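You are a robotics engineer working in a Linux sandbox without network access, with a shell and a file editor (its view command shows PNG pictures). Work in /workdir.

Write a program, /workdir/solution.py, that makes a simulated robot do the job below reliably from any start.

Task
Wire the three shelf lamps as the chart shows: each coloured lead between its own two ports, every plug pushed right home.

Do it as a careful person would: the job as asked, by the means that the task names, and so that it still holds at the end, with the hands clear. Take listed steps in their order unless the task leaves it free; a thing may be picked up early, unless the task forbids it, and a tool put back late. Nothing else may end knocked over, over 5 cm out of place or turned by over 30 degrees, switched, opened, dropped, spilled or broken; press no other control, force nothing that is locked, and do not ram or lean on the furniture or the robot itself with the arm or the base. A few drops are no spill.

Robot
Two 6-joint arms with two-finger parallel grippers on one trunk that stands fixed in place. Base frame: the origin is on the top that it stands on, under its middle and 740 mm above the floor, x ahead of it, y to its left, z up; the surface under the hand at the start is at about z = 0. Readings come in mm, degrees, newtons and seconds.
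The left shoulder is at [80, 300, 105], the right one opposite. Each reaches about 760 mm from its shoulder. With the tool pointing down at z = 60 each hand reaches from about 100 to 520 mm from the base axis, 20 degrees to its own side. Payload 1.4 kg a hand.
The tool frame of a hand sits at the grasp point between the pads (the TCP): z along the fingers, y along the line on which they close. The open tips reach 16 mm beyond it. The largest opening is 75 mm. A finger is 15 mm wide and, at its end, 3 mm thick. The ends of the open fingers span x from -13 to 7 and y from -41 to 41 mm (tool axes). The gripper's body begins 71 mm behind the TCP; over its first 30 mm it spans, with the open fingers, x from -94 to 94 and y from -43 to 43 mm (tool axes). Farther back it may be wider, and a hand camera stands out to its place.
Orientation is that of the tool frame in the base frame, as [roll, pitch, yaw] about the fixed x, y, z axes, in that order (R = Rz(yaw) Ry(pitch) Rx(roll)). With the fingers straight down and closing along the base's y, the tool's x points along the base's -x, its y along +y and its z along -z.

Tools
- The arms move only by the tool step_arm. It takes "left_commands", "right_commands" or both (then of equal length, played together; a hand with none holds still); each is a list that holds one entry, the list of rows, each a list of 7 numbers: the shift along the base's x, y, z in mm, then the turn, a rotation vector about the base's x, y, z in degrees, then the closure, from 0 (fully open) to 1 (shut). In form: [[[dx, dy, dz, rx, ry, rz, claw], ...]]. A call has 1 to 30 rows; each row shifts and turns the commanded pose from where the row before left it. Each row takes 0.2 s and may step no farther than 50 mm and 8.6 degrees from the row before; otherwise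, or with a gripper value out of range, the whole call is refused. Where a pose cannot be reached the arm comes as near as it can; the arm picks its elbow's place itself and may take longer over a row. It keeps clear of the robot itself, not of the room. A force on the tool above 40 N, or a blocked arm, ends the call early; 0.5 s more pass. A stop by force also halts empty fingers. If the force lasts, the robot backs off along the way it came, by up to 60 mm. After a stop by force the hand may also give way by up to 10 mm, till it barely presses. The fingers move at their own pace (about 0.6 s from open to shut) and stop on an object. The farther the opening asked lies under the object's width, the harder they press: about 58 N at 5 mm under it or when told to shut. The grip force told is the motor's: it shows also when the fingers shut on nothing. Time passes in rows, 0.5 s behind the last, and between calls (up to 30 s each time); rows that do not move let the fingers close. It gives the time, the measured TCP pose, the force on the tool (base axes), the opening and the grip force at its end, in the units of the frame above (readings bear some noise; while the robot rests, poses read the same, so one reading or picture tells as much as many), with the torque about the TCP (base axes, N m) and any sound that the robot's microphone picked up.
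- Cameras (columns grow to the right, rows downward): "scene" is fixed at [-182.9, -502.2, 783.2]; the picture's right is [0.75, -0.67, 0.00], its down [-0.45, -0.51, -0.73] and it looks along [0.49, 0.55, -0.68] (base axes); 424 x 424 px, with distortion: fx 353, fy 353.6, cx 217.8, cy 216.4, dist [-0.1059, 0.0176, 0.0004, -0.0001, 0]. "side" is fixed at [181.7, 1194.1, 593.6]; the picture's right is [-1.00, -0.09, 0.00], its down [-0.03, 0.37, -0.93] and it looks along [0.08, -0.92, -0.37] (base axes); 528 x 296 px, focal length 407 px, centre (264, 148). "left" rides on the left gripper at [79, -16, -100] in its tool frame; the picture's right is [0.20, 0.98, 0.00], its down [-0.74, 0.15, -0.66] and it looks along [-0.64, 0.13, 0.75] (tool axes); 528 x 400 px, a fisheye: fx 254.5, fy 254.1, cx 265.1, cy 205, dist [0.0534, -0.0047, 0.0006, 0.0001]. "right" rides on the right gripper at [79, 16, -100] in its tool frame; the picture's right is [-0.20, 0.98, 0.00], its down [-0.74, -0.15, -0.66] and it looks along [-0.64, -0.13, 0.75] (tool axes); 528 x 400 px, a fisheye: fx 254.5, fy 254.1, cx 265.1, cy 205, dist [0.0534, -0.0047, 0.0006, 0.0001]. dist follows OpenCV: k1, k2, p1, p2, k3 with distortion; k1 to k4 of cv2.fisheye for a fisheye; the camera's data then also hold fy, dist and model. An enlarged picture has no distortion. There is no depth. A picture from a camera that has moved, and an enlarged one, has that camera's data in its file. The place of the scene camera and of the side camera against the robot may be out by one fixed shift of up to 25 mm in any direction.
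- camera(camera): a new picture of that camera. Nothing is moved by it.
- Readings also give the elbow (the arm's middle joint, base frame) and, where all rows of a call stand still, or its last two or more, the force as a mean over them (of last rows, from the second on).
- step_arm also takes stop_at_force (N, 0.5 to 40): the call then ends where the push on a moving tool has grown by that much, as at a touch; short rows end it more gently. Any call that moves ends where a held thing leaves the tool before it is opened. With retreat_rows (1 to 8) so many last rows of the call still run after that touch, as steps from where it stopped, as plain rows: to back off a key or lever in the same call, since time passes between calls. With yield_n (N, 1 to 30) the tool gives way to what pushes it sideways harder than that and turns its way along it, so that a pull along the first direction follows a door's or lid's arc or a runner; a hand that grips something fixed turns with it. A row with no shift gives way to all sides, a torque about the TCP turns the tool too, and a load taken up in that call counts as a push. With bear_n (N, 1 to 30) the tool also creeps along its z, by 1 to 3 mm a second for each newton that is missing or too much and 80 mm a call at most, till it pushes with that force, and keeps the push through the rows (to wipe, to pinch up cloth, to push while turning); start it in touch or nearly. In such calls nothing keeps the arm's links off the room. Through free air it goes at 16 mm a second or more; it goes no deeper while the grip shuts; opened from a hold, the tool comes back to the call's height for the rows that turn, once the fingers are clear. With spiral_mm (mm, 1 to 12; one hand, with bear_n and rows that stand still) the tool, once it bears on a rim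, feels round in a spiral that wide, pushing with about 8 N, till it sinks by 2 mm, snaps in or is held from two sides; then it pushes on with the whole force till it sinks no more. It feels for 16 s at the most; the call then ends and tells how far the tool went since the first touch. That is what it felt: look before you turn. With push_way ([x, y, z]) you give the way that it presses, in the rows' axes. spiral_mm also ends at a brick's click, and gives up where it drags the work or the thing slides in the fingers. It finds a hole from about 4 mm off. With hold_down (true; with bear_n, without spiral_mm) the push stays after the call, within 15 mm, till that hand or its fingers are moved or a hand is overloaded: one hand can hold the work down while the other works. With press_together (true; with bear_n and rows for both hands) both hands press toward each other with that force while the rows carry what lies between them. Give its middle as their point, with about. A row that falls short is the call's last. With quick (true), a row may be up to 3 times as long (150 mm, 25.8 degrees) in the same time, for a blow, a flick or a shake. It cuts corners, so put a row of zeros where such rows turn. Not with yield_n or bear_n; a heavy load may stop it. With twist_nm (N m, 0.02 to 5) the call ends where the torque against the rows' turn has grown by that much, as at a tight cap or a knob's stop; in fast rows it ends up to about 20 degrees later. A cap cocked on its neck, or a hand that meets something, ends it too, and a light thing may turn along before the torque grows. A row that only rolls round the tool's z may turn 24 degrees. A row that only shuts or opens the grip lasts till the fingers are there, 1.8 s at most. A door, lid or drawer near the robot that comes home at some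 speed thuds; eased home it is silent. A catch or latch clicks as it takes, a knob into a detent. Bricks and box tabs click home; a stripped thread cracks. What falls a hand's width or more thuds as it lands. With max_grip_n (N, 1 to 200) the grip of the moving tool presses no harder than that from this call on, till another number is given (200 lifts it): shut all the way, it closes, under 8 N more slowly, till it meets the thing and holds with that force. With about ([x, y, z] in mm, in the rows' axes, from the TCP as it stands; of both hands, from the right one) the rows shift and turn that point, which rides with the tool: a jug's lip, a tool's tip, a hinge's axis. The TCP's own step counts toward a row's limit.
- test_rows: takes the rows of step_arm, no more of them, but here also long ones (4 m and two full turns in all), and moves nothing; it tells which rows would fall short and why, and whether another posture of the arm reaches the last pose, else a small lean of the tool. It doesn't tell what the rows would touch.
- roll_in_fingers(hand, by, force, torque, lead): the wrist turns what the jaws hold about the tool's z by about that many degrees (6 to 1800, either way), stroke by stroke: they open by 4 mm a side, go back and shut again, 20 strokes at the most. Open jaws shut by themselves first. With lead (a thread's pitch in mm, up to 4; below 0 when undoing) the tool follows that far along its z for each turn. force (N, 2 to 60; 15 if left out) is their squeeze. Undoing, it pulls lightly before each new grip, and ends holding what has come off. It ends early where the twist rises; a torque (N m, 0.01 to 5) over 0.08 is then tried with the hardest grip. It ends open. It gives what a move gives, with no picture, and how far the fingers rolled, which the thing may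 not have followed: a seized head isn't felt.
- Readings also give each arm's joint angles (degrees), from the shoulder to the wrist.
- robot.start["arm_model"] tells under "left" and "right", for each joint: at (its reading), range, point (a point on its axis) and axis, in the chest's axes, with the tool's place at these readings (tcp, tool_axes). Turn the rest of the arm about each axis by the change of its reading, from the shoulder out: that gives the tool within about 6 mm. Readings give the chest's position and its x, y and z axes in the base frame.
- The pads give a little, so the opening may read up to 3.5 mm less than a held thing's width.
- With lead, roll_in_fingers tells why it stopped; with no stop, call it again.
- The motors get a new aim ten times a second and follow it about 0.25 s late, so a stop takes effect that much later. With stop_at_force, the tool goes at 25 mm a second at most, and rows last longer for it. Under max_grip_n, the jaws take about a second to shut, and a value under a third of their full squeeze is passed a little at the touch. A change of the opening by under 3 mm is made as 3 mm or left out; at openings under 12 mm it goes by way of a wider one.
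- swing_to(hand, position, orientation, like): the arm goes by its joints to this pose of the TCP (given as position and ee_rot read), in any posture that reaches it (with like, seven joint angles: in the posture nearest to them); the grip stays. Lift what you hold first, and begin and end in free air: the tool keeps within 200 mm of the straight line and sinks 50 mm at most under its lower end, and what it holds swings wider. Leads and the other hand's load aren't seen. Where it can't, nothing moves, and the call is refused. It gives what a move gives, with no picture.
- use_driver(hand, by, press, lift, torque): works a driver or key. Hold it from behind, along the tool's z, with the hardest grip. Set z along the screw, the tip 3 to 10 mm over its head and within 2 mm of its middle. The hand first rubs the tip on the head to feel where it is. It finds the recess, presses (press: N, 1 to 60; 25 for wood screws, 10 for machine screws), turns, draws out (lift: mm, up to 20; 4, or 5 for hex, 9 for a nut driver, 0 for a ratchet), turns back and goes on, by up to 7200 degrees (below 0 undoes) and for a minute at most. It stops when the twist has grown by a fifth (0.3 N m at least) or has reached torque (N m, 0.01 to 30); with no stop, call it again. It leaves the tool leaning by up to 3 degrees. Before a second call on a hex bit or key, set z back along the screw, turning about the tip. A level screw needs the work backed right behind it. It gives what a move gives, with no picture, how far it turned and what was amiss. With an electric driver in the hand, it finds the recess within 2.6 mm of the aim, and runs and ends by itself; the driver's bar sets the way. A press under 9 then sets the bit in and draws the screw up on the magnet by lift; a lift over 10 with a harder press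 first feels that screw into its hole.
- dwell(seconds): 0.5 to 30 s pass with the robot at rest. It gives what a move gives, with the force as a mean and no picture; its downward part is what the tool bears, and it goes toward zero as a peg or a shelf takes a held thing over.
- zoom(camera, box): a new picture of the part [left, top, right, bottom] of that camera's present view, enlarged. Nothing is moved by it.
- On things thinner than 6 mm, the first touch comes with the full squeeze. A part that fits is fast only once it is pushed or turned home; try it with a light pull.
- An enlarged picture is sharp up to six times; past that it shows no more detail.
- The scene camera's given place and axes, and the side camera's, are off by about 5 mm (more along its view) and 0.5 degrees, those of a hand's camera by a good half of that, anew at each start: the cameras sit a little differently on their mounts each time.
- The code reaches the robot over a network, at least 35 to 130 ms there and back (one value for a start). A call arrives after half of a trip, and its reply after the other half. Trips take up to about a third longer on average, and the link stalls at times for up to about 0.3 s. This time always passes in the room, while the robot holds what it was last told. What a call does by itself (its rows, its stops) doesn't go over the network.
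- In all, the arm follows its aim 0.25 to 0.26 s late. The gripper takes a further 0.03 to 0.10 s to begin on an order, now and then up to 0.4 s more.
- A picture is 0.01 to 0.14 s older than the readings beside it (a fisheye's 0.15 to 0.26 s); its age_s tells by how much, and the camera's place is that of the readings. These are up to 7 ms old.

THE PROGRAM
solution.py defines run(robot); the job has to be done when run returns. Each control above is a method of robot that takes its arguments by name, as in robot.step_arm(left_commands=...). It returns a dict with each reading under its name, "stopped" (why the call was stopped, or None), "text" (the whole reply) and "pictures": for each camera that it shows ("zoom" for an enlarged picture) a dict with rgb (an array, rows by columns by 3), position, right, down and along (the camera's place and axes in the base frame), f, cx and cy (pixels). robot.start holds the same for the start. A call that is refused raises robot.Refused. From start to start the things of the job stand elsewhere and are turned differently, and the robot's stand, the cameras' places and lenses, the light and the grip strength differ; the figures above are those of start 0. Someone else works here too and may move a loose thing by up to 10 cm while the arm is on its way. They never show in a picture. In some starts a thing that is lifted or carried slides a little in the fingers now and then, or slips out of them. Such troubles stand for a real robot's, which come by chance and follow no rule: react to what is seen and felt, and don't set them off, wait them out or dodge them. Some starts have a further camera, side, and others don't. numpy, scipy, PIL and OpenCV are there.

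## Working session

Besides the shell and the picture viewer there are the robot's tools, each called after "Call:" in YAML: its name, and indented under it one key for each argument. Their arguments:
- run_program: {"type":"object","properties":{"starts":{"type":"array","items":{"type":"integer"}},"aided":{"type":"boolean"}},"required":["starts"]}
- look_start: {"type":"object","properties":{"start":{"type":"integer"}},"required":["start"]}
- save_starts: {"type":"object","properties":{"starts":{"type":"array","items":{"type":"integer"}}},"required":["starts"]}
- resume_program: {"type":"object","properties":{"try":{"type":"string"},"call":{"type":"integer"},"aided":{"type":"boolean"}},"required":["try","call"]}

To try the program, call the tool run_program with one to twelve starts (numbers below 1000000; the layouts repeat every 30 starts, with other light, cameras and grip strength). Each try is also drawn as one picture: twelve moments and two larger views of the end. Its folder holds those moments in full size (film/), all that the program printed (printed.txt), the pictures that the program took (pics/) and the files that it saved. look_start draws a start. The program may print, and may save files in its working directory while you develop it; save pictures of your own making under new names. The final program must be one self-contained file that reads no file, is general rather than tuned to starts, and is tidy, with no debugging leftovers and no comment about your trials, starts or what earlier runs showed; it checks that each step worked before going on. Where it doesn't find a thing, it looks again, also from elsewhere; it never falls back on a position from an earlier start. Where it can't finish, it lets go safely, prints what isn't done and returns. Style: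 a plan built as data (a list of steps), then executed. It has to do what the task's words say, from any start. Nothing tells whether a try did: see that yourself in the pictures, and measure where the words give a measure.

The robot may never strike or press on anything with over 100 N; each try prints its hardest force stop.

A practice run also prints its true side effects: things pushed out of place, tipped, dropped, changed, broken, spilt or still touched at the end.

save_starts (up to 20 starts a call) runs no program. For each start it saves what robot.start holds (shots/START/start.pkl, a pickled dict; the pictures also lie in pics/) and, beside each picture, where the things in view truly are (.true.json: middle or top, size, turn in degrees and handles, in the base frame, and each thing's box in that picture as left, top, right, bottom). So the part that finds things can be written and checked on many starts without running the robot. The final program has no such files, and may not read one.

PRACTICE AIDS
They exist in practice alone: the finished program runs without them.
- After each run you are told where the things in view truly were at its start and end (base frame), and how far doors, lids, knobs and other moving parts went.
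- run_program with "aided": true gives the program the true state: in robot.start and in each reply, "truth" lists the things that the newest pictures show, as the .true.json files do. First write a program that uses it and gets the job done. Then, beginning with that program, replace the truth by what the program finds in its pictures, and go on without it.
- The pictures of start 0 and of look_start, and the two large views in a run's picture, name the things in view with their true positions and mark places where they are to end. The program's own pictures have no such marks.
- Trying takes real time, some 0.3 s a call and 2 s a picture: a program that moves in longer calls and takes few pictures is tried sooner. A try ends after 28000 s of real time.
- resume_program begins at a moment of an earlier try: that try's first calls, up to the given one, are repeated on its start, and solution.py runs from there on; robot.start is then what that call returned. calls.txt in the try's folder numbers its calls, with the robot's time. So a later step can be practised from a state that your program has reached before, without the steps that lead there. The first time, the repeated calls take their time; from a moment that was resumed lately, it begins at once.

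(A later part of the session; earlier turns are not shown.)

View /workdir/dev/v.png

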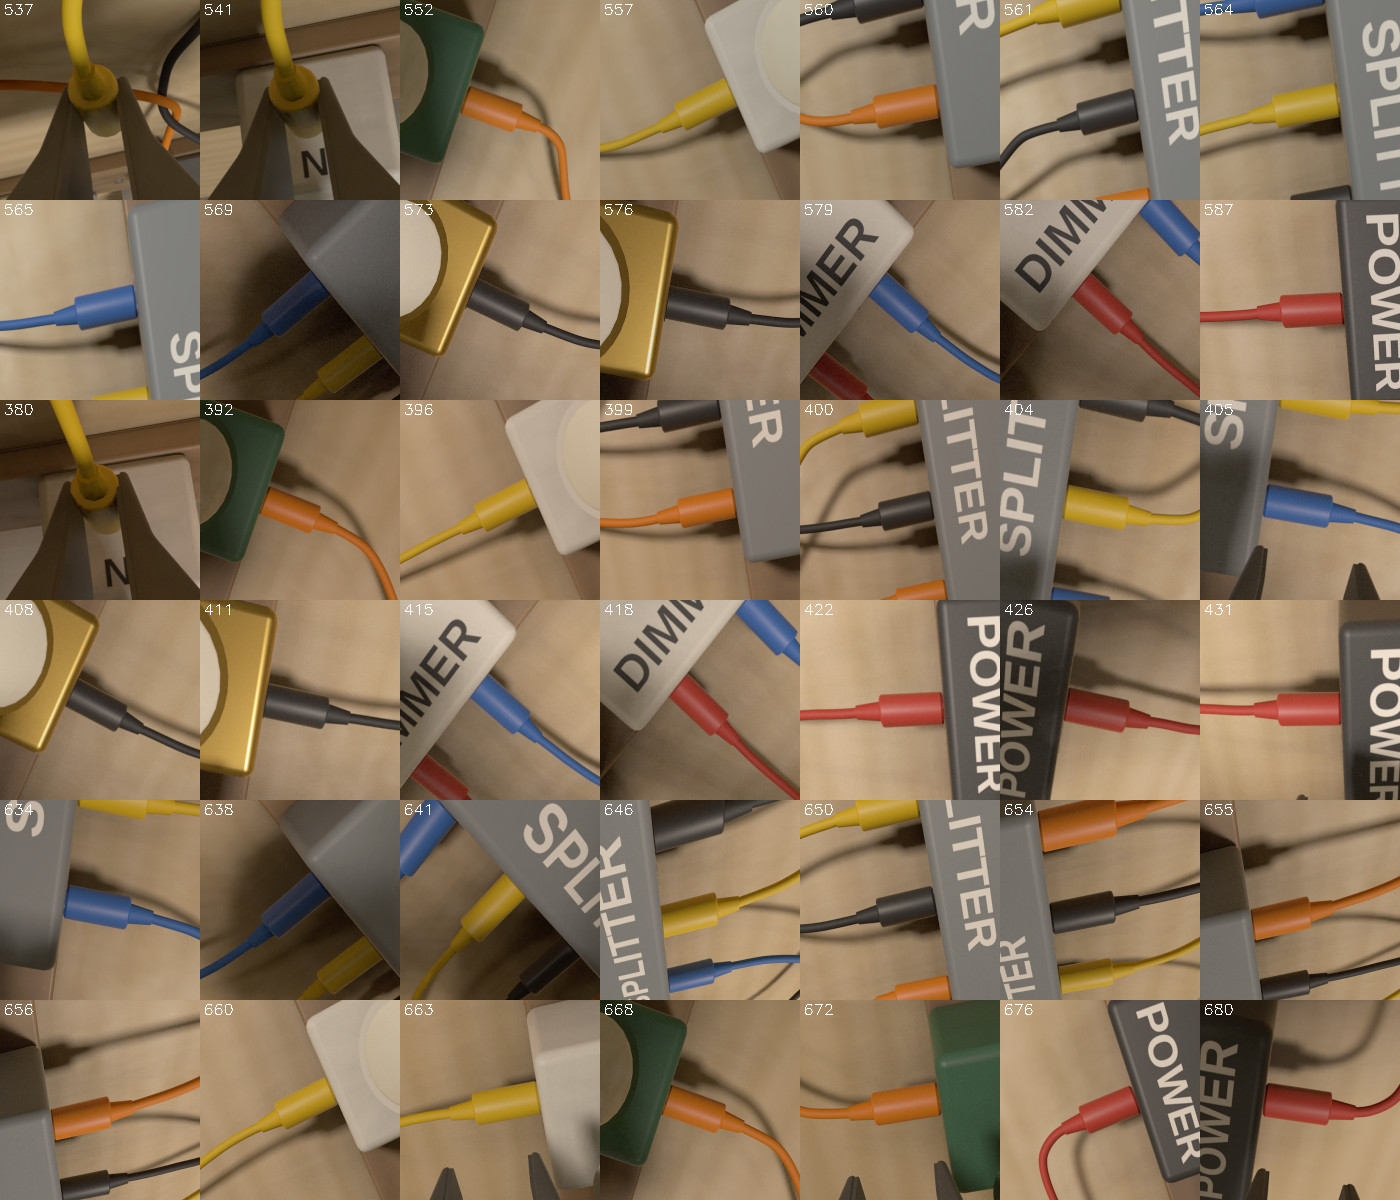

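Call:
run_program:
  starts: [431128,948143,877835,739769,464541,10793,916213,440468,974529,671943,597430,110410]

```text
start 431128: the program ran to its end; ended at 904 s after 501 calls; force stops 0; side effects: none; picture: runs/046_start431128/film.png
truly, at the start (base frame, mm): red lead middle [272.0, 289.0, 3.0]; red barrel plug middle [392.0, 263.0, 7.0], turned -124.0 degrees; red barrel plug middle [342.0, 188.0, 7.0], turned -124.0 degrees; blue lead middle [191.0, 209.0, 3.0]; blue barrel plug middle [254.0, 314.0, 7.0], turned -53.0 degrees; blue barrel plug middle [309.0, 243.0, 7.0], turned -52.0 degrees; yellow lead middle [257.0, -274.0, 3.0]; yellow barrel plug middle [330.0, -176.0, 7.0], turned -59.0 degrees; yellow barrel plug middle [377.0, -253.0, 7.0], turned -59.0 degrees; black lead middle [136.0, -12.0, 4.0]; black barrel plug middle [246.0, 41.0, 6.0], turned -85.0 degrees; black barrel plug middle [253.0, -47.0, 7.0], turned -85.0 degrees; orange lead middle [222.0, 38.0, 3.0]; orange barrel plug middle [329.0, 97.0, 7.0], turned -83.0 degrees; orange barrel plug middle [340.0, 7.0, 7.0], turned -83.0 degrees; wiring chart middle [648.0, 108.0, 178.0], turned -88.0 degrees
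truly, at the end (base frame, mm): red lead middle [314.0, 362.0, 17.0]; red barrel plug middle [427.0, 410.0, 34.0], turned -90.0 degrees; red barrel plug middle [427.0, 317.0, 34.0], turned -90.0 degrees; blue lead middle [321.0, 173.0, 15.0]; blue barrel plug middle [427.0, 273.0, 33.0], turned -90.0 degrees; blue barrel plug middle [427.0, 75.0, 34.0], turned -90.0 degrees; yellow lead middle [338.0, -22.0, 19.0]; yellow barrel plug middle [427.0, 35.0, 34.0], turned -90.0 degrees; yellow barrel plug middle [427.0, -150.0, 34.0], turned -91.0 degrees; black lead middle [338.0, 46.0, 21.0]; black barrel plug middle [427.0, 175.0, 34.0], turned -90.0 degrees; black barrel plug middle [427.0, -5.0, 34.0], turned -90.0 degrees; orange lead middle [330.0, -134.0, 19.0]; orange barrel plug middle [427.0, -45.0, 34.0], turned -90.0 degrees; orange barrel plug middle [426.0, -265.0, 33.0], turned -91.0 degrees; wiring chart middle [648.0, 108.0, 178.0], turned -88.0 degrees
Could not put the black plug into brass lamp: the fingers did not shut on the black plug alone.
Could not put the yellow plug into white lamp: the fingers did not get down to the lead.
Could not put the yellow plug into white lamp: the fingers did not get down to the lead.
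All ten plugs are in their ports and right home.

start 948143: the program ran to its end; ended at 659 s after 352 calls; force stops 0; side effects: none; picture: runs/046_start948143/film.png
truly, at the start (base frame, mm): red lead middle [217.0, 132.0, 3.0]; red barrel plug middle [339.0, 110.0, 7.0], turned -122.0 degrees; red barrel plug middle [290.0, 35.0, 7.0], turned -121.0 degrees; blue lead middle [203.0, 256.0, 3.0]; blue barrel plug middle [318.0, 299.0, 7.0], turned -86.0 degrees; blue barrel plug middle [316.0, 222.0, 7.0], turned -86.0 degrees; yellow lead middle [253.0, -274.0, 3.0]; yellow barrel plug middle [375.0, -258.0, 7.0], turned -104.0 degrees; yellow barrel plug middle [353.0, -345.0, 7.0], turned -104.0 degrees; black lead middle [262.0, -135.0, 3.0]; black barrel plug middle [375.0, -87.0, 7.0], turned -89.0 degrees; black barrel plug middle [377.0, -177.0, 7.0], turned -89.0 degrees; orange lead middle [263.0, 5.0, 3.0]; orange barrel plug middle [375.0, 56.0, 7.0], turned -87.0 degrees; orange barrel plug middle [379.0, -34.0, 7.0], turned -87.0 degrees; wiring chart middle [637.0, 90.0, 178.0], turned -90.0 degrees
truly, at the end (base frame, mm): red lead middle [327.0, 278.0, 17.0]; red barrel plug middle [427.0, 360.0, 33.0], turned -90.0 degrees; red barrel plug middle [427.0, 267.0, 34.0], turned -90.0 degrees; blue lead middle [322.0, 130.0, 17.0]; blue barrel plug middle [427.0, 223.0, 34.0], turned -90.0 degrees; blue barrel plug middle [427.0, 25.0, 34.0], turned -90.0 degrees; yellow lead middle [325.0, -127.0, 18.0]; yellow barrel plug middle [427.0, -15.0, 34.0], turned -90.0 degrees; yellow barrel plug middle [427.0, -200.0, 34.0], turned -91.0 degrees; black lead middle [319.0, 34.0, 15.0]; black barrel plug middle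 [427.0, 125.0, 34.0], turned -90.0 degrees; black barrel plug middle [427.0, -55.0, 34.0], turned -90.0 degrees; orange lead middle [329.0, -187.0, 15.0]; orange barrel plug middle [427.0, -95.0, 34.0], turned -90.0 degrees; orange barrel plug middle [427.0, -315.0, 33.0], turned -91.0 degrees; wiring chart middle [637.0, 90.0, 178.0], turned -90.0 degrees
All ten plugs are in their ports and right home.

start 877835: the program ran to its end; ended at 668 s after 358 calls; force stops 0; side effects: none; picture: runs/046_start877835/film.png
truly, at the start (base frame, mm): red lead middle [225.0, 195.0, 3.0]; red barrel plug middle [347.0, 208.0, 7.0], turned -106.0 degrees; red barrel plug middle [323.0, 121.0, 7.0], turned -106.0 degrees; blue lead middle [253.0, 351.0, 3.0]; blue barrel plug middle [354.0, 419.0, 7.0], turned -78.0 degrees; blue barrel plug middle [373.0, 331.0, 7.0], turned -78.0 degrees; yellow lead middle [196.0, -237.0, 5.0]; yellow barrel plug middle [313.0, -266.0, 7.0], turned -126.0 degrees; yellow barrel plug middle [264.0, -341.0, 6.0], turned -125.0 degrees; black lead middle [214.0, -181.0, 3.0]; black barrel plug middle [315.0, -114.0, 7.0], turned -77.0 degrees; black barrel plug middle [336.0, -202.0, 7.0], turned -79.0 degrees; orange lead middle [242.0, -49.0, 3.0]; orange barrel plug middle [339.0, 26.0, 7.0], turned -74.0 degrees; orange barrel plug middle [364.0, -61.0, 7.0], turned -74.0 degrees; wiring chart middle [632.0, -1.0, 178.0], turned -92.0 degrees
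truly, at the end (base frame, mm): red lead middle [314.0, 311.0, 17.0]; red barrel plug middle [427.0, 360.0, 34.0], turned -90.0 degrees; red barrel plug middle [427.0, 267.0, 34.0], turned -90.0 degrees; blue lead middle [321.0, 123.0, 16.0]; blue barrel plug middle [427.0, 223.0, 34.0], turned -90.0 degrees; blue barrel plug middle [427.0, 25.0, 34.0], turned -90.0 degrees; yellow lead middle [320.0, -106.0, 16.0]; yellow barrel plug middle [427.0, -15.0, 34.0], turned -90.0 degrees; yellow barrel plug middle [427.0, -200.0, 34.0], turned -91.0 degrees; black lead middle [322.0, 22.0, 15.0]; black barrel plug middle [427.0, 125.0, 34.0], turned -90.0 degrees; black barrel plug middle [427.0, -55.0, 34.0], turned -89.0 degrees; orange lead middle [342.0, -173.0, 20.0]; orange barrel plug middle [427.0, -95.0, 34.0], turned -90.0 degrees; orange barrel plug middle [427.0, -315.0, 34.0], turned -91.0 degrees
All ten plugs are in their ports and right home.

start 739769: the program ran to its end; ended at 880 s after 492 calls; force stops 0; side effects: none; picture: runs/046_start739769/film.png
truly, at the start (base frame, mm): red lead middle [216.0, 225.0, 3.0]; red barrel plug middle [338.0, 232.0, 7.0], turned -108.0 degrees; red barrel plug middle [311.0, 147.0, 7.0], turned -108.0 degrees; blue lead middle [205.0, 399.0, 3.0]; blue barrel plug middle [328.0, 395.0, 7.0], turned -113.0 degrees; blue barrel plug middle [292.0, 313.0, 7.0], turned -113.0 degrees; yellow lead middle [267.0, -377.0, 3.0]; yellow barrel plug middle [354.0, -290.0, 7.0], turned -67.0 degrees; yellow barrel plug middle [390.0, -373.0, 7.0], turned -67.0 degrees; black lead middle [274.0, -159.0, 5.0]; black barrel plug middle [395.0, -135.0, 7.0], turned -96.0 degrees; black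 barrel plug middle [379.0, -221.0, 7.0], turned -101.0 degrees; orange lead middle [228.0, -58.0, 4.0]; orange barrel plug middle [318.0, 35.0, 7.0], turned -63.0 degrees; orange barrel plug middle [340.0, -47.0, 6.0], turned -59.0 degrees; wiring chart middle [631.0, 47.0, 178.0], turned -89.0 degrees
truly, at the end (base frame, mm): red lead middle [314.0, 311.0, 17.0]; red barrel plug middle [427.0, 360.0, 34.0], turned -90.0 degrees; red barrel plug middle [427.0, 267.0, 34.0], turned -90.0 degrees; blue lead middle [321.0, 125.0, 16.0]; blue barrel plug middle [427.0, 223.0, 34.0], turned -90.0 degrees; blue barrel plug middle [427.0, 25.0, 34.0], turned -90.0 degrees; yellow lead middle [320.0, -106.0, 16.0]; yellow barrel plug middle [427.0, -15.0, 34.0], turned -90.0 degrees; yellow barrel plug middle [426.0, -200.0, 34.0], turned -90.0 degrees; black lead middle [326.0, 17.0, 14.0]; black barrel plug middle [427.0, 125.0, 34.0], turned -89.0 degrees; black barrel plug middle [427.0, -55.0, 34.0], turned -89.0 degrees; orange lead middle [340.0, -174.0, 13.0]; orange barrel plug middle [427.0, -95.0, 34.0], turned -91.0 degrees; orange barrel plug middle [427.0, -315.0, 34.0], turned -91.0 degrees; wiring chart middle [631.0, 47.0, 178.0], turned -89.0 degrees
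Could not put the yellow plug into splitter 1: the fingers did not shut on the yellow plug alone.
Could not put the yellow plug into white lamp: the fingers did not shut on the yellow plug alone.
All ten plugs are in their ports and right home.

start 464541: the program ran to its end; ended at 917 s after 497 calls; force stops 0; side effects: none; picture: runs/046_start464541/film.png
truly, at the start (base frame, mm): red lead middle [245.0, 189.0, 4.0]; red barrel plug middle [329.0, 270.0, 6.0], turned -67.0 degrees; red barrel plug middle [371.0, 193.0, 7.0], turned -72.0 degrees; blue lead middle [223.0, 255.0, 3.0]; blue barrel plug middle [326.0, 321.0, 7.0], turned -79.0 degrees; blue barrel plug middle [343.0, 233.0, 7.0], turned -80.0 degrees; yellow lead middle [202.0, -225.0, 3.0]; yellow barrel plug middle [314.0, -174.0, 7.0], turned -87.0 degrees; yellow barrel plug middle [318.0, -264.0, 7.0], turned -87.0 degrees; black lead middle [206.0, -54.0, 3.0]; black barrel plug middle [327.0, -32.0, 7.0], turned -101.0 degrees; black barrel plug middle [309.0, -121.0, 7.0], turned -101.0 degrees; orange lead middle [234.0, 179.0, 6.0]; orange barrel plug middle [366.0, 119.0, 6.0], turned -122.0 degrees; orange barrel plug middle [250.0, 73.0, 7.0], turned -139.0 degrees; wiring chart middle [638.0, 73.0, 178.0], turned -91.0 degrees
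truly, at the end (base frame, mm): red lead middle [330.0, 319.0, 16.0]; red barrel plug middle [427.0, 410.0, 34.0], turned -89.0 degrees; red barrel plug middle [427.0, 317.0, 34.0], turned -89.0 degrees; blue lead middle [321.0, 179.0, 19.0]; blue barrel plug middle [427.0, 273.0, 34.0], turned -90.0 degrees; blue barrel plug middle [427.0, 75.0, 34.0], turned -91.0 degrees; yellow lead middle [327.0, -80.0, 16.0]; yellow barrel plug middle [427.0, 35.0, 34.0], turned -90.0 degrees; yellow barrel plug middle [427.0, -150.0, 34.0], turned -90.0 degrees; black lead middle [352.0, 47.0, 32.0]; black barrel plug middle [427.0, 175.0, 34.0], turned -90.0 degrees; black barrel plug middle [427.0, -5.0, 34.0], turned -90.0 degrees; orange lead middle [372.0, -120.0, 29.0]; orange barrel plug middle [427.0, -265.0, 34.0], turned -90.0 degrees; orange barrel plug middle [427.0, -45.0, 34.0], turned 90.0 degrees; wiring chart middle [638.0, 73.0, 178.0], turned -91.0 degrees
Could not put the yellow plug into splitter 1: the left arm fell short.
Could not put the orange plug into splitter 3: the fingers did not shut on the orange plug alone.
All ten plugs are in their ports and right home.

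start 10793: the program ran to its end; ended at 771 s after 399 calls; force stops 0; side effects: none; picture: runs/046_start10793/film.png
truly, at the start (base frame, mm): red lead middle [217.0, 132.0, 3.0]; red barrel plug middle [339.0, 110.0, 7.0], turned -122.0 degrees; red barrel plug middle [290.0, 35.0, 7.0], turned -121.0 degrees; blue lead middle [203.0, 256.0, 3.0]; blue barrel plug middle [318.0, 299.0, 7.0], turned -86.0 degrees; blue barrel plug middle [316.0, 222.0, 7.0], turned -86.0 degrees; yellow lead middle [253.0, -274.0, 3.0]; yellow barrel plug middle [375.0, -258.0, 7.0], turned -104.0 degrees; yellow barrel plug middle [353.0, -345.0, 7.0], turned -104.0 degrees; black lead middle [262.0, -135.0, 3.0]; black barrel plug middle [375.0, -87.0, 7.0], turned -89.0 degrees; black barrel plug middle [377.0, -177.0, 7.0], turned -89.0 degrees; orange lead middle [263.0, 5.0, 3.0]; orange barrel plug middle [375.0, 56.0, 7.0], turned -87.0 degrees; orange barrel plug middle [379.0, -34.0, 7.0], turned -87.0 degrees; wiring chart middle [637.0, 90.0, 178.0], turned -90.0 degrees
truly, at the end (base frame, mm): red lead middle [327.0, 278.0, 18.0]; red barrel plug middle [427.0, 360.0, 34.0], turned -90.0 degrees; red barrel plug middle [427.0, 267.0, 34.0], turned -90.0 degrees; blue lead middle [322.0, 130.0, 17.0]; blue barrel plug middle [427.0, 223.0, 34.0], turned -90.0 degrees; blue barrel plug middle [427.0, 25.0, 34.0], turned -90.0 degrees; yellow lead middle [325.0, -127.0, 18.0]; yellow barrel plug middle [427.0, -15.0, 34.0], turned -90.0 degrees; yellow barrel plug middle [427.0, -200.0, 34.0], turned -91.0 degrees; black lead middle [319.0, 33.0, 15.0]; black barrel plug middle [427.0, 125.0, 34.0], turned -90.0 degrees; black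 barrel plug middle [427.0, -55.0, 34.0], turned -90.0 degrees; orange lead middle [329.0, -188.0, 15.0]; orange barrel plug middle [427.0, -95.0, 34.0], turned -90.0 degrees; orange barrel plug middle [427.0, -315.0, 33.0], turned -91.0 degrees; wiring chart middle [637.0, 90.0, 178.0], turned -90.0 degrees
All ten plugs are in their ports and right home.

start 916213: the program ran to its end; ended at 830 s after 454 calls; force stops 0; side effects: none; picture: runs/046_start916213/film.png
truly, at the start (base frame, mm): red lead middle [245.0, 106.0, 3.0]; red barrel plug middle [362.0, 143.0, 7.0], turned -94.0 degrees; red barrel plug middle [355.0, 53.0, 7.0], turned -94.0 degrees; blue lead middle [194.0, 249.0, 3.0]; blue barrel plug middle [308.0, 294.0, 7.0], turned -90.0 degrees; blue barrel plug middle [308.0, 204.0, 7.0], turned -90.0 degrees; yellow lead middle [222.0, -351.0, 3.0]; yellow barrel plug middle [319.0, -277.0, 7.0], turned -74.0 degrees; yellow barrel plug middle [343.0, -363.0, 7.0], turned -74.0 degrees; black lead middle [181.0, -164.0, 3.0]; black barrel plug middle [288.0, -103.0, 7.0], turned -82.0 degrees; black barrel plug middle [301.0, -192.0, 7.0], turned -82.0 degrees; orange lead middle [258.0, -49.0, 3.0]; orange barrel plug middle [365.0, 7.0, 7.0], turned -82.0 degrees; orange barrel plug middle [377.0, -82.0, 7.0], turned -82.0 degrees; wiring chart middle [637.0, -54.0, 178.0], turned -89.0 degrees
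truly, at the end (base frame, mm): red lead middle [314.0, 261.0, 15.0]; red barrel plug middle [427.0, 310.0, 33.0], turned -90.0 degrees; red barrel plug middle [427.0, 217.0, 34.0], turned -90.0 degrees; blue lead middle [321.0, 76.0, 16.0]; blue barrel plug middle [427.0, 173.0, 34.0], turned -90.0 degrees; blue barrel plug middle [427.0, -25.0, 34.0], turned -90.0 degrees; yellow lead middle [328.0, -184.0, 18.0]; yellow barrel plug middle [427.0, -65.0, 34.0], turned -90.0 degrees; yellow barrel plug middle [427.0, -250.0, 34.0], turned -90.0 degrees; black lead middle [319.0, -12.0, 16.0]; black barrel plug middle [427.0, 75.0, 34.0], turned -90.0 degrees; black barrel plug middle [427.0, -105.0, 34.0], turned -90.0 degrees; orange lead middle [330.0, -237.0, 15.0]; orange barrel plug middle [427.0, -145.0, 34.0], turned -90.0 degrees; orange barrel plug middle [427.0, -365.0, 33.0], turned -91.0 degrees; wiring chart middle [637.0, -54.0, 178.0], turned -89.0 degrees
Could not put the black plug into splitter 2: the fingers did not get down to the lead.
All ten plugs are in their ports and right home.

start 440468: the program ran to its end; ended at 755 s after 431 calls; force stops 0; side effects: none; picture: runs/046_start440468/film.png
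truly, at the start (base frame, mm): red lead middle [275.0, 44.0, 3.0]; red barrel plug middle [388.0, 91.0, 7.0], turned -89.0 degrees; red barrel plug middle [390.0, 1.0, 7.0], turned -89.0 degrees; blue lead middle [185.0, 159.0, 3.0]; blue barrel plug middle [264.0, 253.0, 7.0], turned -62.0 degrees; blue barrel plug middle [306.0, 173.0, 7.0], turned -62.0 degrees; yellow lead middle [197.0, -348.0, 3.0]; yellow barrel plug middle [318.0, -333.0, 7.0], turned -111.0 degrees; yellow barrel plug middle [294.0, -420.0, 7.0], turned -103.0 degrees; black lead middle [189.0, -240.0, 3.0]; black barrel plug middle [275.0, -163.0, 7.0], turned -70.0 degrees; black barrel plug middle [315.0, -233.0, 7.0], turned -68.0 degrees; orange lead middle [278.0, -139.0, 3.0]; orange barrel plug middle [356.0, -128.0, 7.0], turned -69.0 degrees; orange barrel plug middle [388.0, -212.0, 7.0], turned -69.0 degrees; wiring chart middle [647.0, -55.0, 178.0], turned -93.0 degrees
truly, at the end (base frame, mm): red lead middle [314.0, 213.0, 16.0]; red barrel plug middle [427.0, 260.0, 34.0], turned -90.0 degrees; red barrel plug middle [427.0, 167.0, 34.0], turned -90.0 degrees; blue lead middle [321.0, 24.0, 16.0]; blue barrel plug middle [427.0, 123.0, 34.0], turned -90.0 degrees; blue barrel plug middle [427.0, -75.0, 34.0], turned -90.0 degrees; yellow lead middle [320.0, -206.0, 19.0]; yellow barrel plug middle [427.0, -115.0, 34.0], turned -90.0 degrees; yellow barrel plug middle [427.0, -300.0, 34.0], turned -90.0 degrees; black lead middle [341.0, -73.0, 23.0]; black barrel plug middle [427.0, 25.0, 34.0], turned 90.0 degrees; black barrel plug middle [427.0, -155.0, 34.0], turned 92.0 degrees; orange lead middle [379.0, -257.0, 32.0]; orange barrel plug middle [426.0, -196.0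, 33.0], turned -88.0 degrees; orange barrel plug middle [427.0, -415.0, 34.0], turned -91.0 degrees
All ten plugs are in their ports and right home.

start 974529: the program ran to its end; ended at 787 s after 432 calls; force stops 0; side effects: none; picture: runs/046_start974529/film.png
truly, at the start (base frame, mm): red lead middle [165.0, -2.0, 4.0]; red barrel plug middle [280.0, 40.0, 7.0], turned -91.0 degrees; red barrel plug middle [278.0, -50.0, 7.0], turned -93.0 degrees; blue lead middle [259.0, 104.0, 3.0]; blue barrel plug middle [354.0, 181.0, 7.0], turned -73.0 degrees; blue barrel plug middle [381.0, 95.0, 7.0], turned -73.0 degrees; yellow lead middle [201.0, -392.0, 3.0]; yellow barrel plug middle [323.0, -378.0, 7.0], turned -105.0 degrees; yellow barrel plug middle [300.0, -465.0, 7.0], turned -105.0 degrees; black lead middle [235.0, -97.0, 4.0]; black barrel plug middle [361.0, -81.0, 6.0], turned -109.0 degrees; black barrel plug middle [331.0, -166.0, 7.0], turned -110.0 degrees; orange lead middle [258.0, -80.0, 3.0]; orange barrel plug middle [372.0, -35.0, 7.0], turned -90.0 degrees; orange barrel plug middle [372.0, -125.0, 7.0], turned -90.0 degrees; wiring chart middle [645.0, -14.0, 178.0], turned -93.0 degrees
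truly, at the end (base frame, mm): red lead middle [327.0, 177.0, 18.0]; red barrel plug middle [427.0, 260.0, 34.0], turned -90.0 degrees; red barrel plug middle [427.0, 167.0, 34.0], turned -89.0 degrees; blue lead middle [322.0, 30.0, 16.0]; blue barrel plug middle [427.0, 123.0, 34.0], turned -90.0 degrees; blue barrel plug middle [427.0, -75.0, 34.0], turned -90.0 degrees; yellow lead middle [319.0, -208.0, 21.0]; yellow barrel plug middle [427.0, -115.0, 34.0], turned -90.0 degrees; yellow barrel plug middle [426.0, -300.0, 34.0], turned -90.0 degrees; black lead middle [321.0, -70.0, 22.0]; black barrel plug middle [427.0, -155.0, 33.0], turned 89.0 degrees; black barrel plug middle [427.0, 25.0, 34.0], turned -90.0 degrees; orange lead middle [326.0, -298.0, 13.0]; orange barrel plug middle [427.0, -195.0, 34.0], turned -90.0 degrees; orange barrel plug middle [427.0, -415.0, 34.0], turned -90.0 degrees
Could not put the black plug into splitter 2: the fingers missed the cable.
Could not put the black plug into splitter 2: the fingers missed the cable.
Could not put the black plug into splitter 2: the fingers missed the cable.
All ten plugs are in their ports and right home.

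start 671943: the program ran to its end; ended at 672 s after 383 calls; force stops 0; side effects: none; picture: runs/046_start671943/film.png
truly, at the start (base frame, mm): red lead middle [182.0, 2.0, 3.0]; red barrel plug middle [244.0, 108.0, 7.0], turned -52.0 degrees; red barrel plug middle [299.0, 37.0, 7.0], turned -52.0 degrees; blue lead middle [194.0, 309.0, 3.0]; blue barrel plug middle [284.0, 392.0, 7.0], turned -69.0 degrees; blue barrel plug middle [316.0, 308.0, 7.0], turned -69.0 degrees; yellow lead middle [215.0, -366.0, 3.0]; yellow barrel plug middle [309.0, -287.0, 7.0], turned -72.0 degrees; yellow barrel plug middle [337.0, -373.0, 7.0], turned -72.0 degrees; black lead middle [238.0, -217.0, 3.0]; black barrel plug middle [333.0, -140.0, 7.0], turned -72.0 degrees; black barrel plug middle [360.0, -226.0, 7.0], turned -72.0 degrees; orange lead middle [267.0, -31.0, 6.0]; orange barrel plug middle [374.0, 30.0, 7.0], turned -85.0 degrees; orange barrel plug middle [382.0, -59.0, 7.0], turned -85.0 degrees; wiring chart middle [638.0, 67.0, 178.0], turned -86.0 degrees
truly, at the end (base frame, mm): red lead middle [314.0, 316.0, 16.0]; red barrel plug middle [427.0, 360.0, 34.0], turned -90.0 degrees; red barrel plug middle [427.0, 267.0, 34.0], turned -90.0 degrees; blue lead middle [322.0, 125.0, 15.0]; blue barrel plug middle [427.0, 223.0, 34.0], turned -90.0 degrees; blue barrel plug middle [427.0, 25.0, 34.0], turned -90.0 degrees; yellow lead middle [320.0, -106.0, 18.0]; yellow barrel plug middle [427.0, -15.0, 34.0], turned -90.0 degrees; yellow barrel plug middle [427.0, -200.0, 34.0], turned -91.0 degrees; black lead middle [320.0, 23.0, 16.0]; black barrel plug middle [427.0, 125.0, 34.0], turned -90.0 degrees; black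 barrel plug middle [427.0, -55.0, 34.0], turned -90.0 degrees; orange lead middle [325.0, -195.0, 18.0]; orange barrel plug middle [427.0, -95.0, 34.0], turned -90.0 degrees; orange barrel plug middle [426.0, -314.0, 34.0], turned -93.0 degrees; wiring chart middle [638.0, 67.0, 178.0], turned -86.0 degrees
All ten plugs are in their ports and right home.

start 597430: the program ran to its end; ended at 759 s after 429 calls; force stops 0; side effects: none; picture: runs/046_start597430/film.png
truly, at the start (base frame, mm): red lead middle [145.0, -10.0, 4.0]; red barrel plug middle [242.0, 64.0, 7.0], turned -74.0 degrees; red barrel plug middle [267.0, -22.0, 7.0], turned -77.0 degrees; blue lead middle [207.0, 190.0, 3.0]; blue barrel plug middle [274.0, 293.0, 7.0], turned -55.0 degrees; blue barrel plug middle [326.0, 219.0, 7.0], turned -55.0 degrees; yellow lead middle [265.0, -367.0, 3.0]; yellow barrel plug middle [387.0, -358.0, 7.0], turned -107.0 degrees; yellow barrel plug middle [360.0, -444.0, 7.0], turned -107.0 degrees; black lead middle [194.0, -188.0, 3.0]; black barrel plug middle [297.0, -122.0, 7.0], turned -79.0 degrees; black barrel plug middle [315.0, -210.0, 7.0], turned -79.0 degrees; orange lead middle [241.0, -15.0, 3.0]; orange barrel plug middle [359.0, 16.0, 7.0], turned -96.0 degrees; orange barrel plug middle [349.0, -73.0, 7.0], turned -96.0 degrees; wiring chart middle [650.0, 3.0, 178.0], turned -89.0 degrees
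truly, at the end (base frame, mm): red lead middle [314.0, 260.0, 16.0]; red barrel plug middle [427.0, 310.0, 34.0], turned -90.0 degrees; red barrel plug middle [427.0, 217.0, 34.0], turned -90.0 degrees; blue lead middle [321.0, 75.0, 16.0]; blue barrel plug middle [427.0, 173.0, 34.0], turned -90.0 degrees; blue barrel plug middle [427.0, -25.0, 34.0], turned -90.0 degrees; yellow lead middle [320.0, -155.0, 17.0]; yellow barrel plug middle [427.0, -65.0, 34.0], turned -90.0 degrees; yellow barrel plug middle [427.0, -250.0, 34.0], turned -91.0 degrees; black lead middle [321.0, -25.0, 16.0]; black barrel plug middle [427.0, 75.0, 34.0], turned -90.0 degrees; black barrel plug middle [427.0, -105.0, 34.0], turned -90.0 degrees; orange lead middle [344.0, -220.0, 20.0]; orange barrel plug middle [427.0, -145.0, 34.0], turned -91.0 degrees; orange barrel plug middle [427.0, -365.0, 33.0], turned -91.0 degrees
All ten plugs are in their ports and right home.

start 110410: the program ran to its end; ended at 742 s after 418 calls; force stops 0; side effects: none; picture: runs/046_start110410/film.png
truly, at the start (base frame, mm): red lead middle [145.0, -10.0, 4.0]; red barrel plug middle [242.0, 64.0, 7.0], turned -74.0 degrees; red barrel plug middle [267.0, -22.0, 7.0], turned -77.0 degrees; blue lead middle [207.0, 190.0, 3.0]; blue barrel plug middle [274.0, 293.0, 7.0], turned -55.0 degrees; blue barrel plug middle [326.0, 219.0, 7.0], turned -55.0 degrees; yellow lead middle [265.0, -367.0, 3.0]; yellow barrel plug middle [387.0, -358.0, 7.0], turned -107.0 degrees; yellow barrel plug middle [360.0, -444.0, 7.0], turned -107.0 degrees; black lead middle [194.0, -188.0, 3.0]; black barrel plug middle [297.0, -122.0, 7.0], turned -79.0 degrees; black barrel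 plug middle [315.0, -210.0, 7.0], turned -79.0 degrees; orange lead middle [241.0, -15.0, 3.0]; orange barrel plug middle [359.0, 16.0, 7.0], turned -96.0 degrees; orange barrel plug middle [349.0, -73.0, 7.0], turned -96.0 degrees; wiring chart middle [650.0, 3.0, 178.0], turned -89.0 degrees
truly, at the end (base frame, mm): red lead middle [315.0, 255.0, 16.0]; red barrel plug middle [427.0, 310.0, 34.0], turned -90.0 degrees; red barrel plug middle [427.0, 217.0, 34.0], turned -90.0 degrees; blue lead middle [321.0, 75.0, 16.0]; blue barrel plug middle [427.0, 173.0, 34.0], turned -90.0 degrees; blue barrel plug middle [427.0, -25.0, 34.0], turned -91.0 degrees; yellow lead middle [320.0, -156.0, 16.0]; yellow barrel plug middle [427.0, -65.0, 34.0], turned -90.0 degrees; yellow barrel plug middle [427.0, -250.0, 34.0], turned -90.0 degrees; black lead middle [321.0, -24.0, 16.0]; black barrel plug middle [427.0, 75.0, 34.0], turned -90.0 degrees; black barrel plug middle [427.0, -105.0, 34.0], turned -90.0 degrees; orange lead middle [345.0, -220.0, 20.0]; orange barrel plug middle [427.0, -145.0, 34.0], turned -90.0 degrees; orange barrel plug middle [427.0, -365.0, 34.0], turned -91.0 degrees
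All ten plugs are in their ports and right home.
```

```bash
cd /workdir; md5sum solution.py; ls runs/046_start671943 | head; head -c 600 runs/046_start671943/calls.txt; echo; for d in runs/045_start* runs/046_start*; do echo -n "$d: "; cat $d/*.txt | grep -oi "thud\|slip[a-z]*\|pop\b\|left the tool\|crack" | sort | uniq -c | tr '\n' ' '; echo; done
python - <<'E'
import glob, cv2, numpy as np, json
rows=[]
for s in (671943,440468):
    fs=sorted(glob.glob(f'runs/046_start{s}/pics/*_zoom.png'), key=lambda f:int(f.split('/')[-1].split('_')[0]))[-15:]
    ims=[]
    for f in fs:
        im=cv2.resize(cv2.imread(f),(260,260),interpolation=cv2.INTER_AREA); im=(255*(im/255)**.7).astype(np.uint8)
        cv2.putText(im,f.split('/')[-1].split('_')[0],(3,14),0,.5,(255,255,255),1); ims.append(im)
    rows+= [np.hstack(ims[k:k+5]) for k in (0,5,10)]
cv2.imwrite('dev/v.png',np.vstack(rows))
E
```

```text
a6036051b45f5fc909bc151e56a199be  solution.py
calls.txt
film
film.png
pics
printed.txt
solution.py
1 0.1 s camera
2 6.7 s step_arm
3 6.8 s camera
4 9.3 s step_arm
5 9.3 s camera
6 12.2 s step_arm
7 12.3 s camera
8 15.4 s step_arm
9 15.5 s camera
10 20.3 s step_arm
11 20.4 s camera
12 21.1 s camera
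13 26.4 s step_arm
14 28.6 s step_arm
15 28.7 s camera
16 31.2 s step_arm
17 31.2 s camera
18 34.1 s step_arm
19 34.1 s camera
20 37.0 s step_arm
21 37.1 s camera
22 41.5 s step_arm
23 41.6 s camera
24 43.1 s test_rows
25 46.7 s step_arm
26 46.7 s zoom
27 47.2 s test_rows
28 50.8 s step_arm
29 50.9 s camera
30 52.2 s zoom
31 55.3 s step_arm
32 55.3 s camera
33 55.6 s zoom
34 57.0 s step_arm
35 58.
runs/045_start397739: 
runs/045_start47729: 
runs/045_start485850: 
runs/045_start630316: 
runs/045_start632297: 
runs/045_start820505: 
runs/045_start863661: 
runs/045_start902521: 
runs/045_start925259: 
runs/045_start928677: 
runs/045_start956079: 
runs/045_start970735: 
runs/046_start10793: 
runs/046_start110410: 
runs/046_start431128: 
runs/046_start440468: 
runs/046_start464541: 
runs/046_start597430: 
runs/046_start671943: 
runs/046_start739769: 
runs/046_start877835: 
runs/046_start916213: 
runs/046_start948143: 
runs/046_start974529: 
```

View /workdir/dev/v.png

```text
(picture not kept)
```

```bash
cd /workdir; sed -n 1,60p solution.py; grep -n "open(\|np.load\|imread\|imwrite\|pickle\|truth\|\.save" solution.py; grep -n -i "#.*\(start\|trial\|run \|earlier\)" solution.py
```

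```text
"""Wire the three shelf lamps as the chart shows.

Units are mm, degrees and newtons. Poses are 4 x 4 matrices in the board's frame: the origin lies
on the table under the splitter's IN port, x points into the boxes, y to the left and z up.
"""
from collections import Counter, namedtuple
from contextlib import suppress
from itertools import combinations, islice, permutations, product, takewhile

import cv2
import numpy as np
from scipy.optimize import linear_sum_assignment
from scipy.spatial.transform import Rotation

X, Y, Z = np.eye(3)


class Trouble(Exception):
    """A step did not work out."""


class Hidden(Trouble):
    """A plug can't be brought into sight."""


class Stopped(Trouble):
    """A move ended before its last row."""

    def __init__(self, why, text=""):
        super().__init__(why)
        self.text = text


class Short(Stopped):
    """The arm can get no farther on its way."""


# ---------------------------------------------------------------- geometry

def unit(v):
    return v / (np.linalg.norm(v, axis=-1, keepdims=True) + 1e-12)


def turn(vector):
    return cv2.Rodrigues(np.radians(np.asarray(vector, float)))[0]


def turn_of(matrix):
    return Rotation.from_matrix(matrix).as_rotvec(degrees=True)


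def pose(place=(0, 0, 0), axes=np.eye(3)):
    result = np.eye(4)
    result[:3, :3], result[:3, 3] = axes, place
    return result


def inverse(frame):
    return pose(-frame[:3, 3] @ frame[:3, :3], frame[:3, :3].T)
```

```bash
cd /workdir; md5sum solution.py runs/046_start671943/solution.py runs/045_start397739/solution.py; cat runs/046_start671943/pics/401_zoom.json; echo; python - <<'E'
import cv2, numpy as np
ims=[]
for f in ('046_start671943/pics/397_zoom','046_start671943/pics/401_zoom','046_start440468/pics/433_zoom','046_start440468/pics/481_zoom'):
    im=cv2.imread(f'runs/{f}.png'); print(im.shape)
    im=cv2.resize(im,(700,700),interpolation=cv2.INTER_CUBIC); im=(255*(im/255)**.6).astype(np.uint8)
    cv2.putText(im,f,(3,18),0,.6,(255,255,255),1); ims.append(im)
cv2.imwrite('dev/v.png',np.vstack([np.hstack(ims[:2]),np.hstack(ims[2:])]))
E
grep -c "" solution.py; grep -n "def find_in_port" -A40 solution.py; cat runs/045_start*/printed.txt runs/046_start*/printed.txt | grep "Could not" | sed 's/.*: //' | sed 's/red\|blue\|black\|yellow\|orange/C/' | sort | uniq -c; grep -l "Could not" runs/045_start*/printed.txt runs/046_start*/printed.txt | wc -l
```

```text
a6036051b45f5fc909bc151e56a199be  solution.py
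a6036051b45f5fc909bc151e56a199be  runs/046_start671943/solution.py
a6036051b45f5fc909bc151e56a199be  runs/045_start397739/solution.py
{"position": [444.2, -252.1, 226.9], "right": [0.975, -0.2217, -0.0172], "down": [-0.1574, -0.7431, 0.6504], "along": [-0.1569, -0.6314, -0.7594], "f": 1145.2, "cx": 313.8, "cy": 788.4, "age_s": 0.224}
(528, 528, 3)
(528, 528, 3)
(528, 528, 3)
(528, 528, 3)
1921
652:def find_in_port(view, port, colour):
653-    """The plug at a port in a picture from high over it, scored by how well it fits, or None.
654-
655-    The plug's rear rim is measured against the front edges of the board. These go by tint, as brass gleams.
656-    """
657-    image = tints(cv2.GaussianBlur(view.rgb, (0, 0), 0.8)) * np.float32([3, 6, 1.5])
658-    for reach in (3, 1.5, 1):
659-        points, along, outward = board_outline(view.frame[:3, 3])
660-        near = (np.abs(points - port_place(port))[:, :2] < (5, 35)).all(1)
661-        near &= (along[:, 1] > 0.5) & (outward[:, 0] < -0.5)
662-        if near.any():
663-            pixels, across = view.normals(points[near], along[near], outward[near])
664-            scale = view.scale(points[near])
665-            found, strength = view.edges(image, pixels, across, reach * scale.mean())
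666-            misses = (((found - pixels) * across).sum(1) / scale)[view.shows(pixels) & (strength > 0.1)]
667-            view.frame = shifted(view.frame, X * (np.median(misses) if len(misses) > 3 else 0))
668-    cover = port_place(port) + [(x, y, RADIUS) for x in (-5, 40) for y in (-15, 15)]
669-    cv2.fillConvexPoly(view.hidden, cv2.convexHull(np.clip(view.project(cover), -3000, 3000).astype(np.int32)), 1)
670-    shifts = np.array([(x, y, 0) for x in np.arange(-10, 1.1) for y in np.arange(-9, 9.1)])
671-    scores = likeness(view, view.maps[colour], seated_frame(port), shifts) + 0.002 * shifts[:, 0]
672-    frame, share = fit_plug(view, shifted(seated_frame(port), shifts[scores.argmax()]), colour,
673-                            (3, 1, 0.3, 0.01, 0.5, 2), (3, 1.5, 1, 0.6))
674-    return Plug(colour, frame, share) if scores.max() > 0.35 else None
675-
676-
677-# ---------------------------------------------------------------- the cables
678-
679-AROUND = np.stack(np.meshgrid(np.arange(-82, 26), np.arange(-56, 57), -2), -1)[:, :, 0].astype(float)
680-HOOP_HEIGHTS = (0, 10, 20, 30, 40)
681-
682-
683-def cable_mask(view, colour, places, width=3):
684-    pixels, eye = view.project(places), view.frame[:3, 3]
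685-    mask = (view.sample(view.maps[colour][..., 1], pixels) > 0.5) & view.shows(pixels)
686-    if colour == "black":
687-        mask &= eye[0] + (places[..., 0] - eye[0]) * eye[2] / (eye[2] - places[..., 2]) < -3
688-    return cv2.morphologyEx(mask.astype(np.uint8), cv2.MORPH_OPEN, np.ones((width, width), np.uint8)) > 0
689-
690-
691-def cables_around(view, frame, colour, tied):
692-    """Which of the places AROUND a plug have a cable lying on them, and which may have one in the air.
      1 another cable lies over the C plug.
      1 another cable runs between the fingers and the C plug.
      2 no C plug could be taken.
      1 something holds the hand back from brass lamp.
      1 the C plug did not go into brass lamp.
      1 the C plug has come out of dimmer in.
      5 the fingers did not get down to the lead.
      7 the fingers did not shut on the C plug alone.
      4 the fingers missed the cable.
      1 the left arm fell short.
      1 the plug is stuck in splitter 1.
12
```

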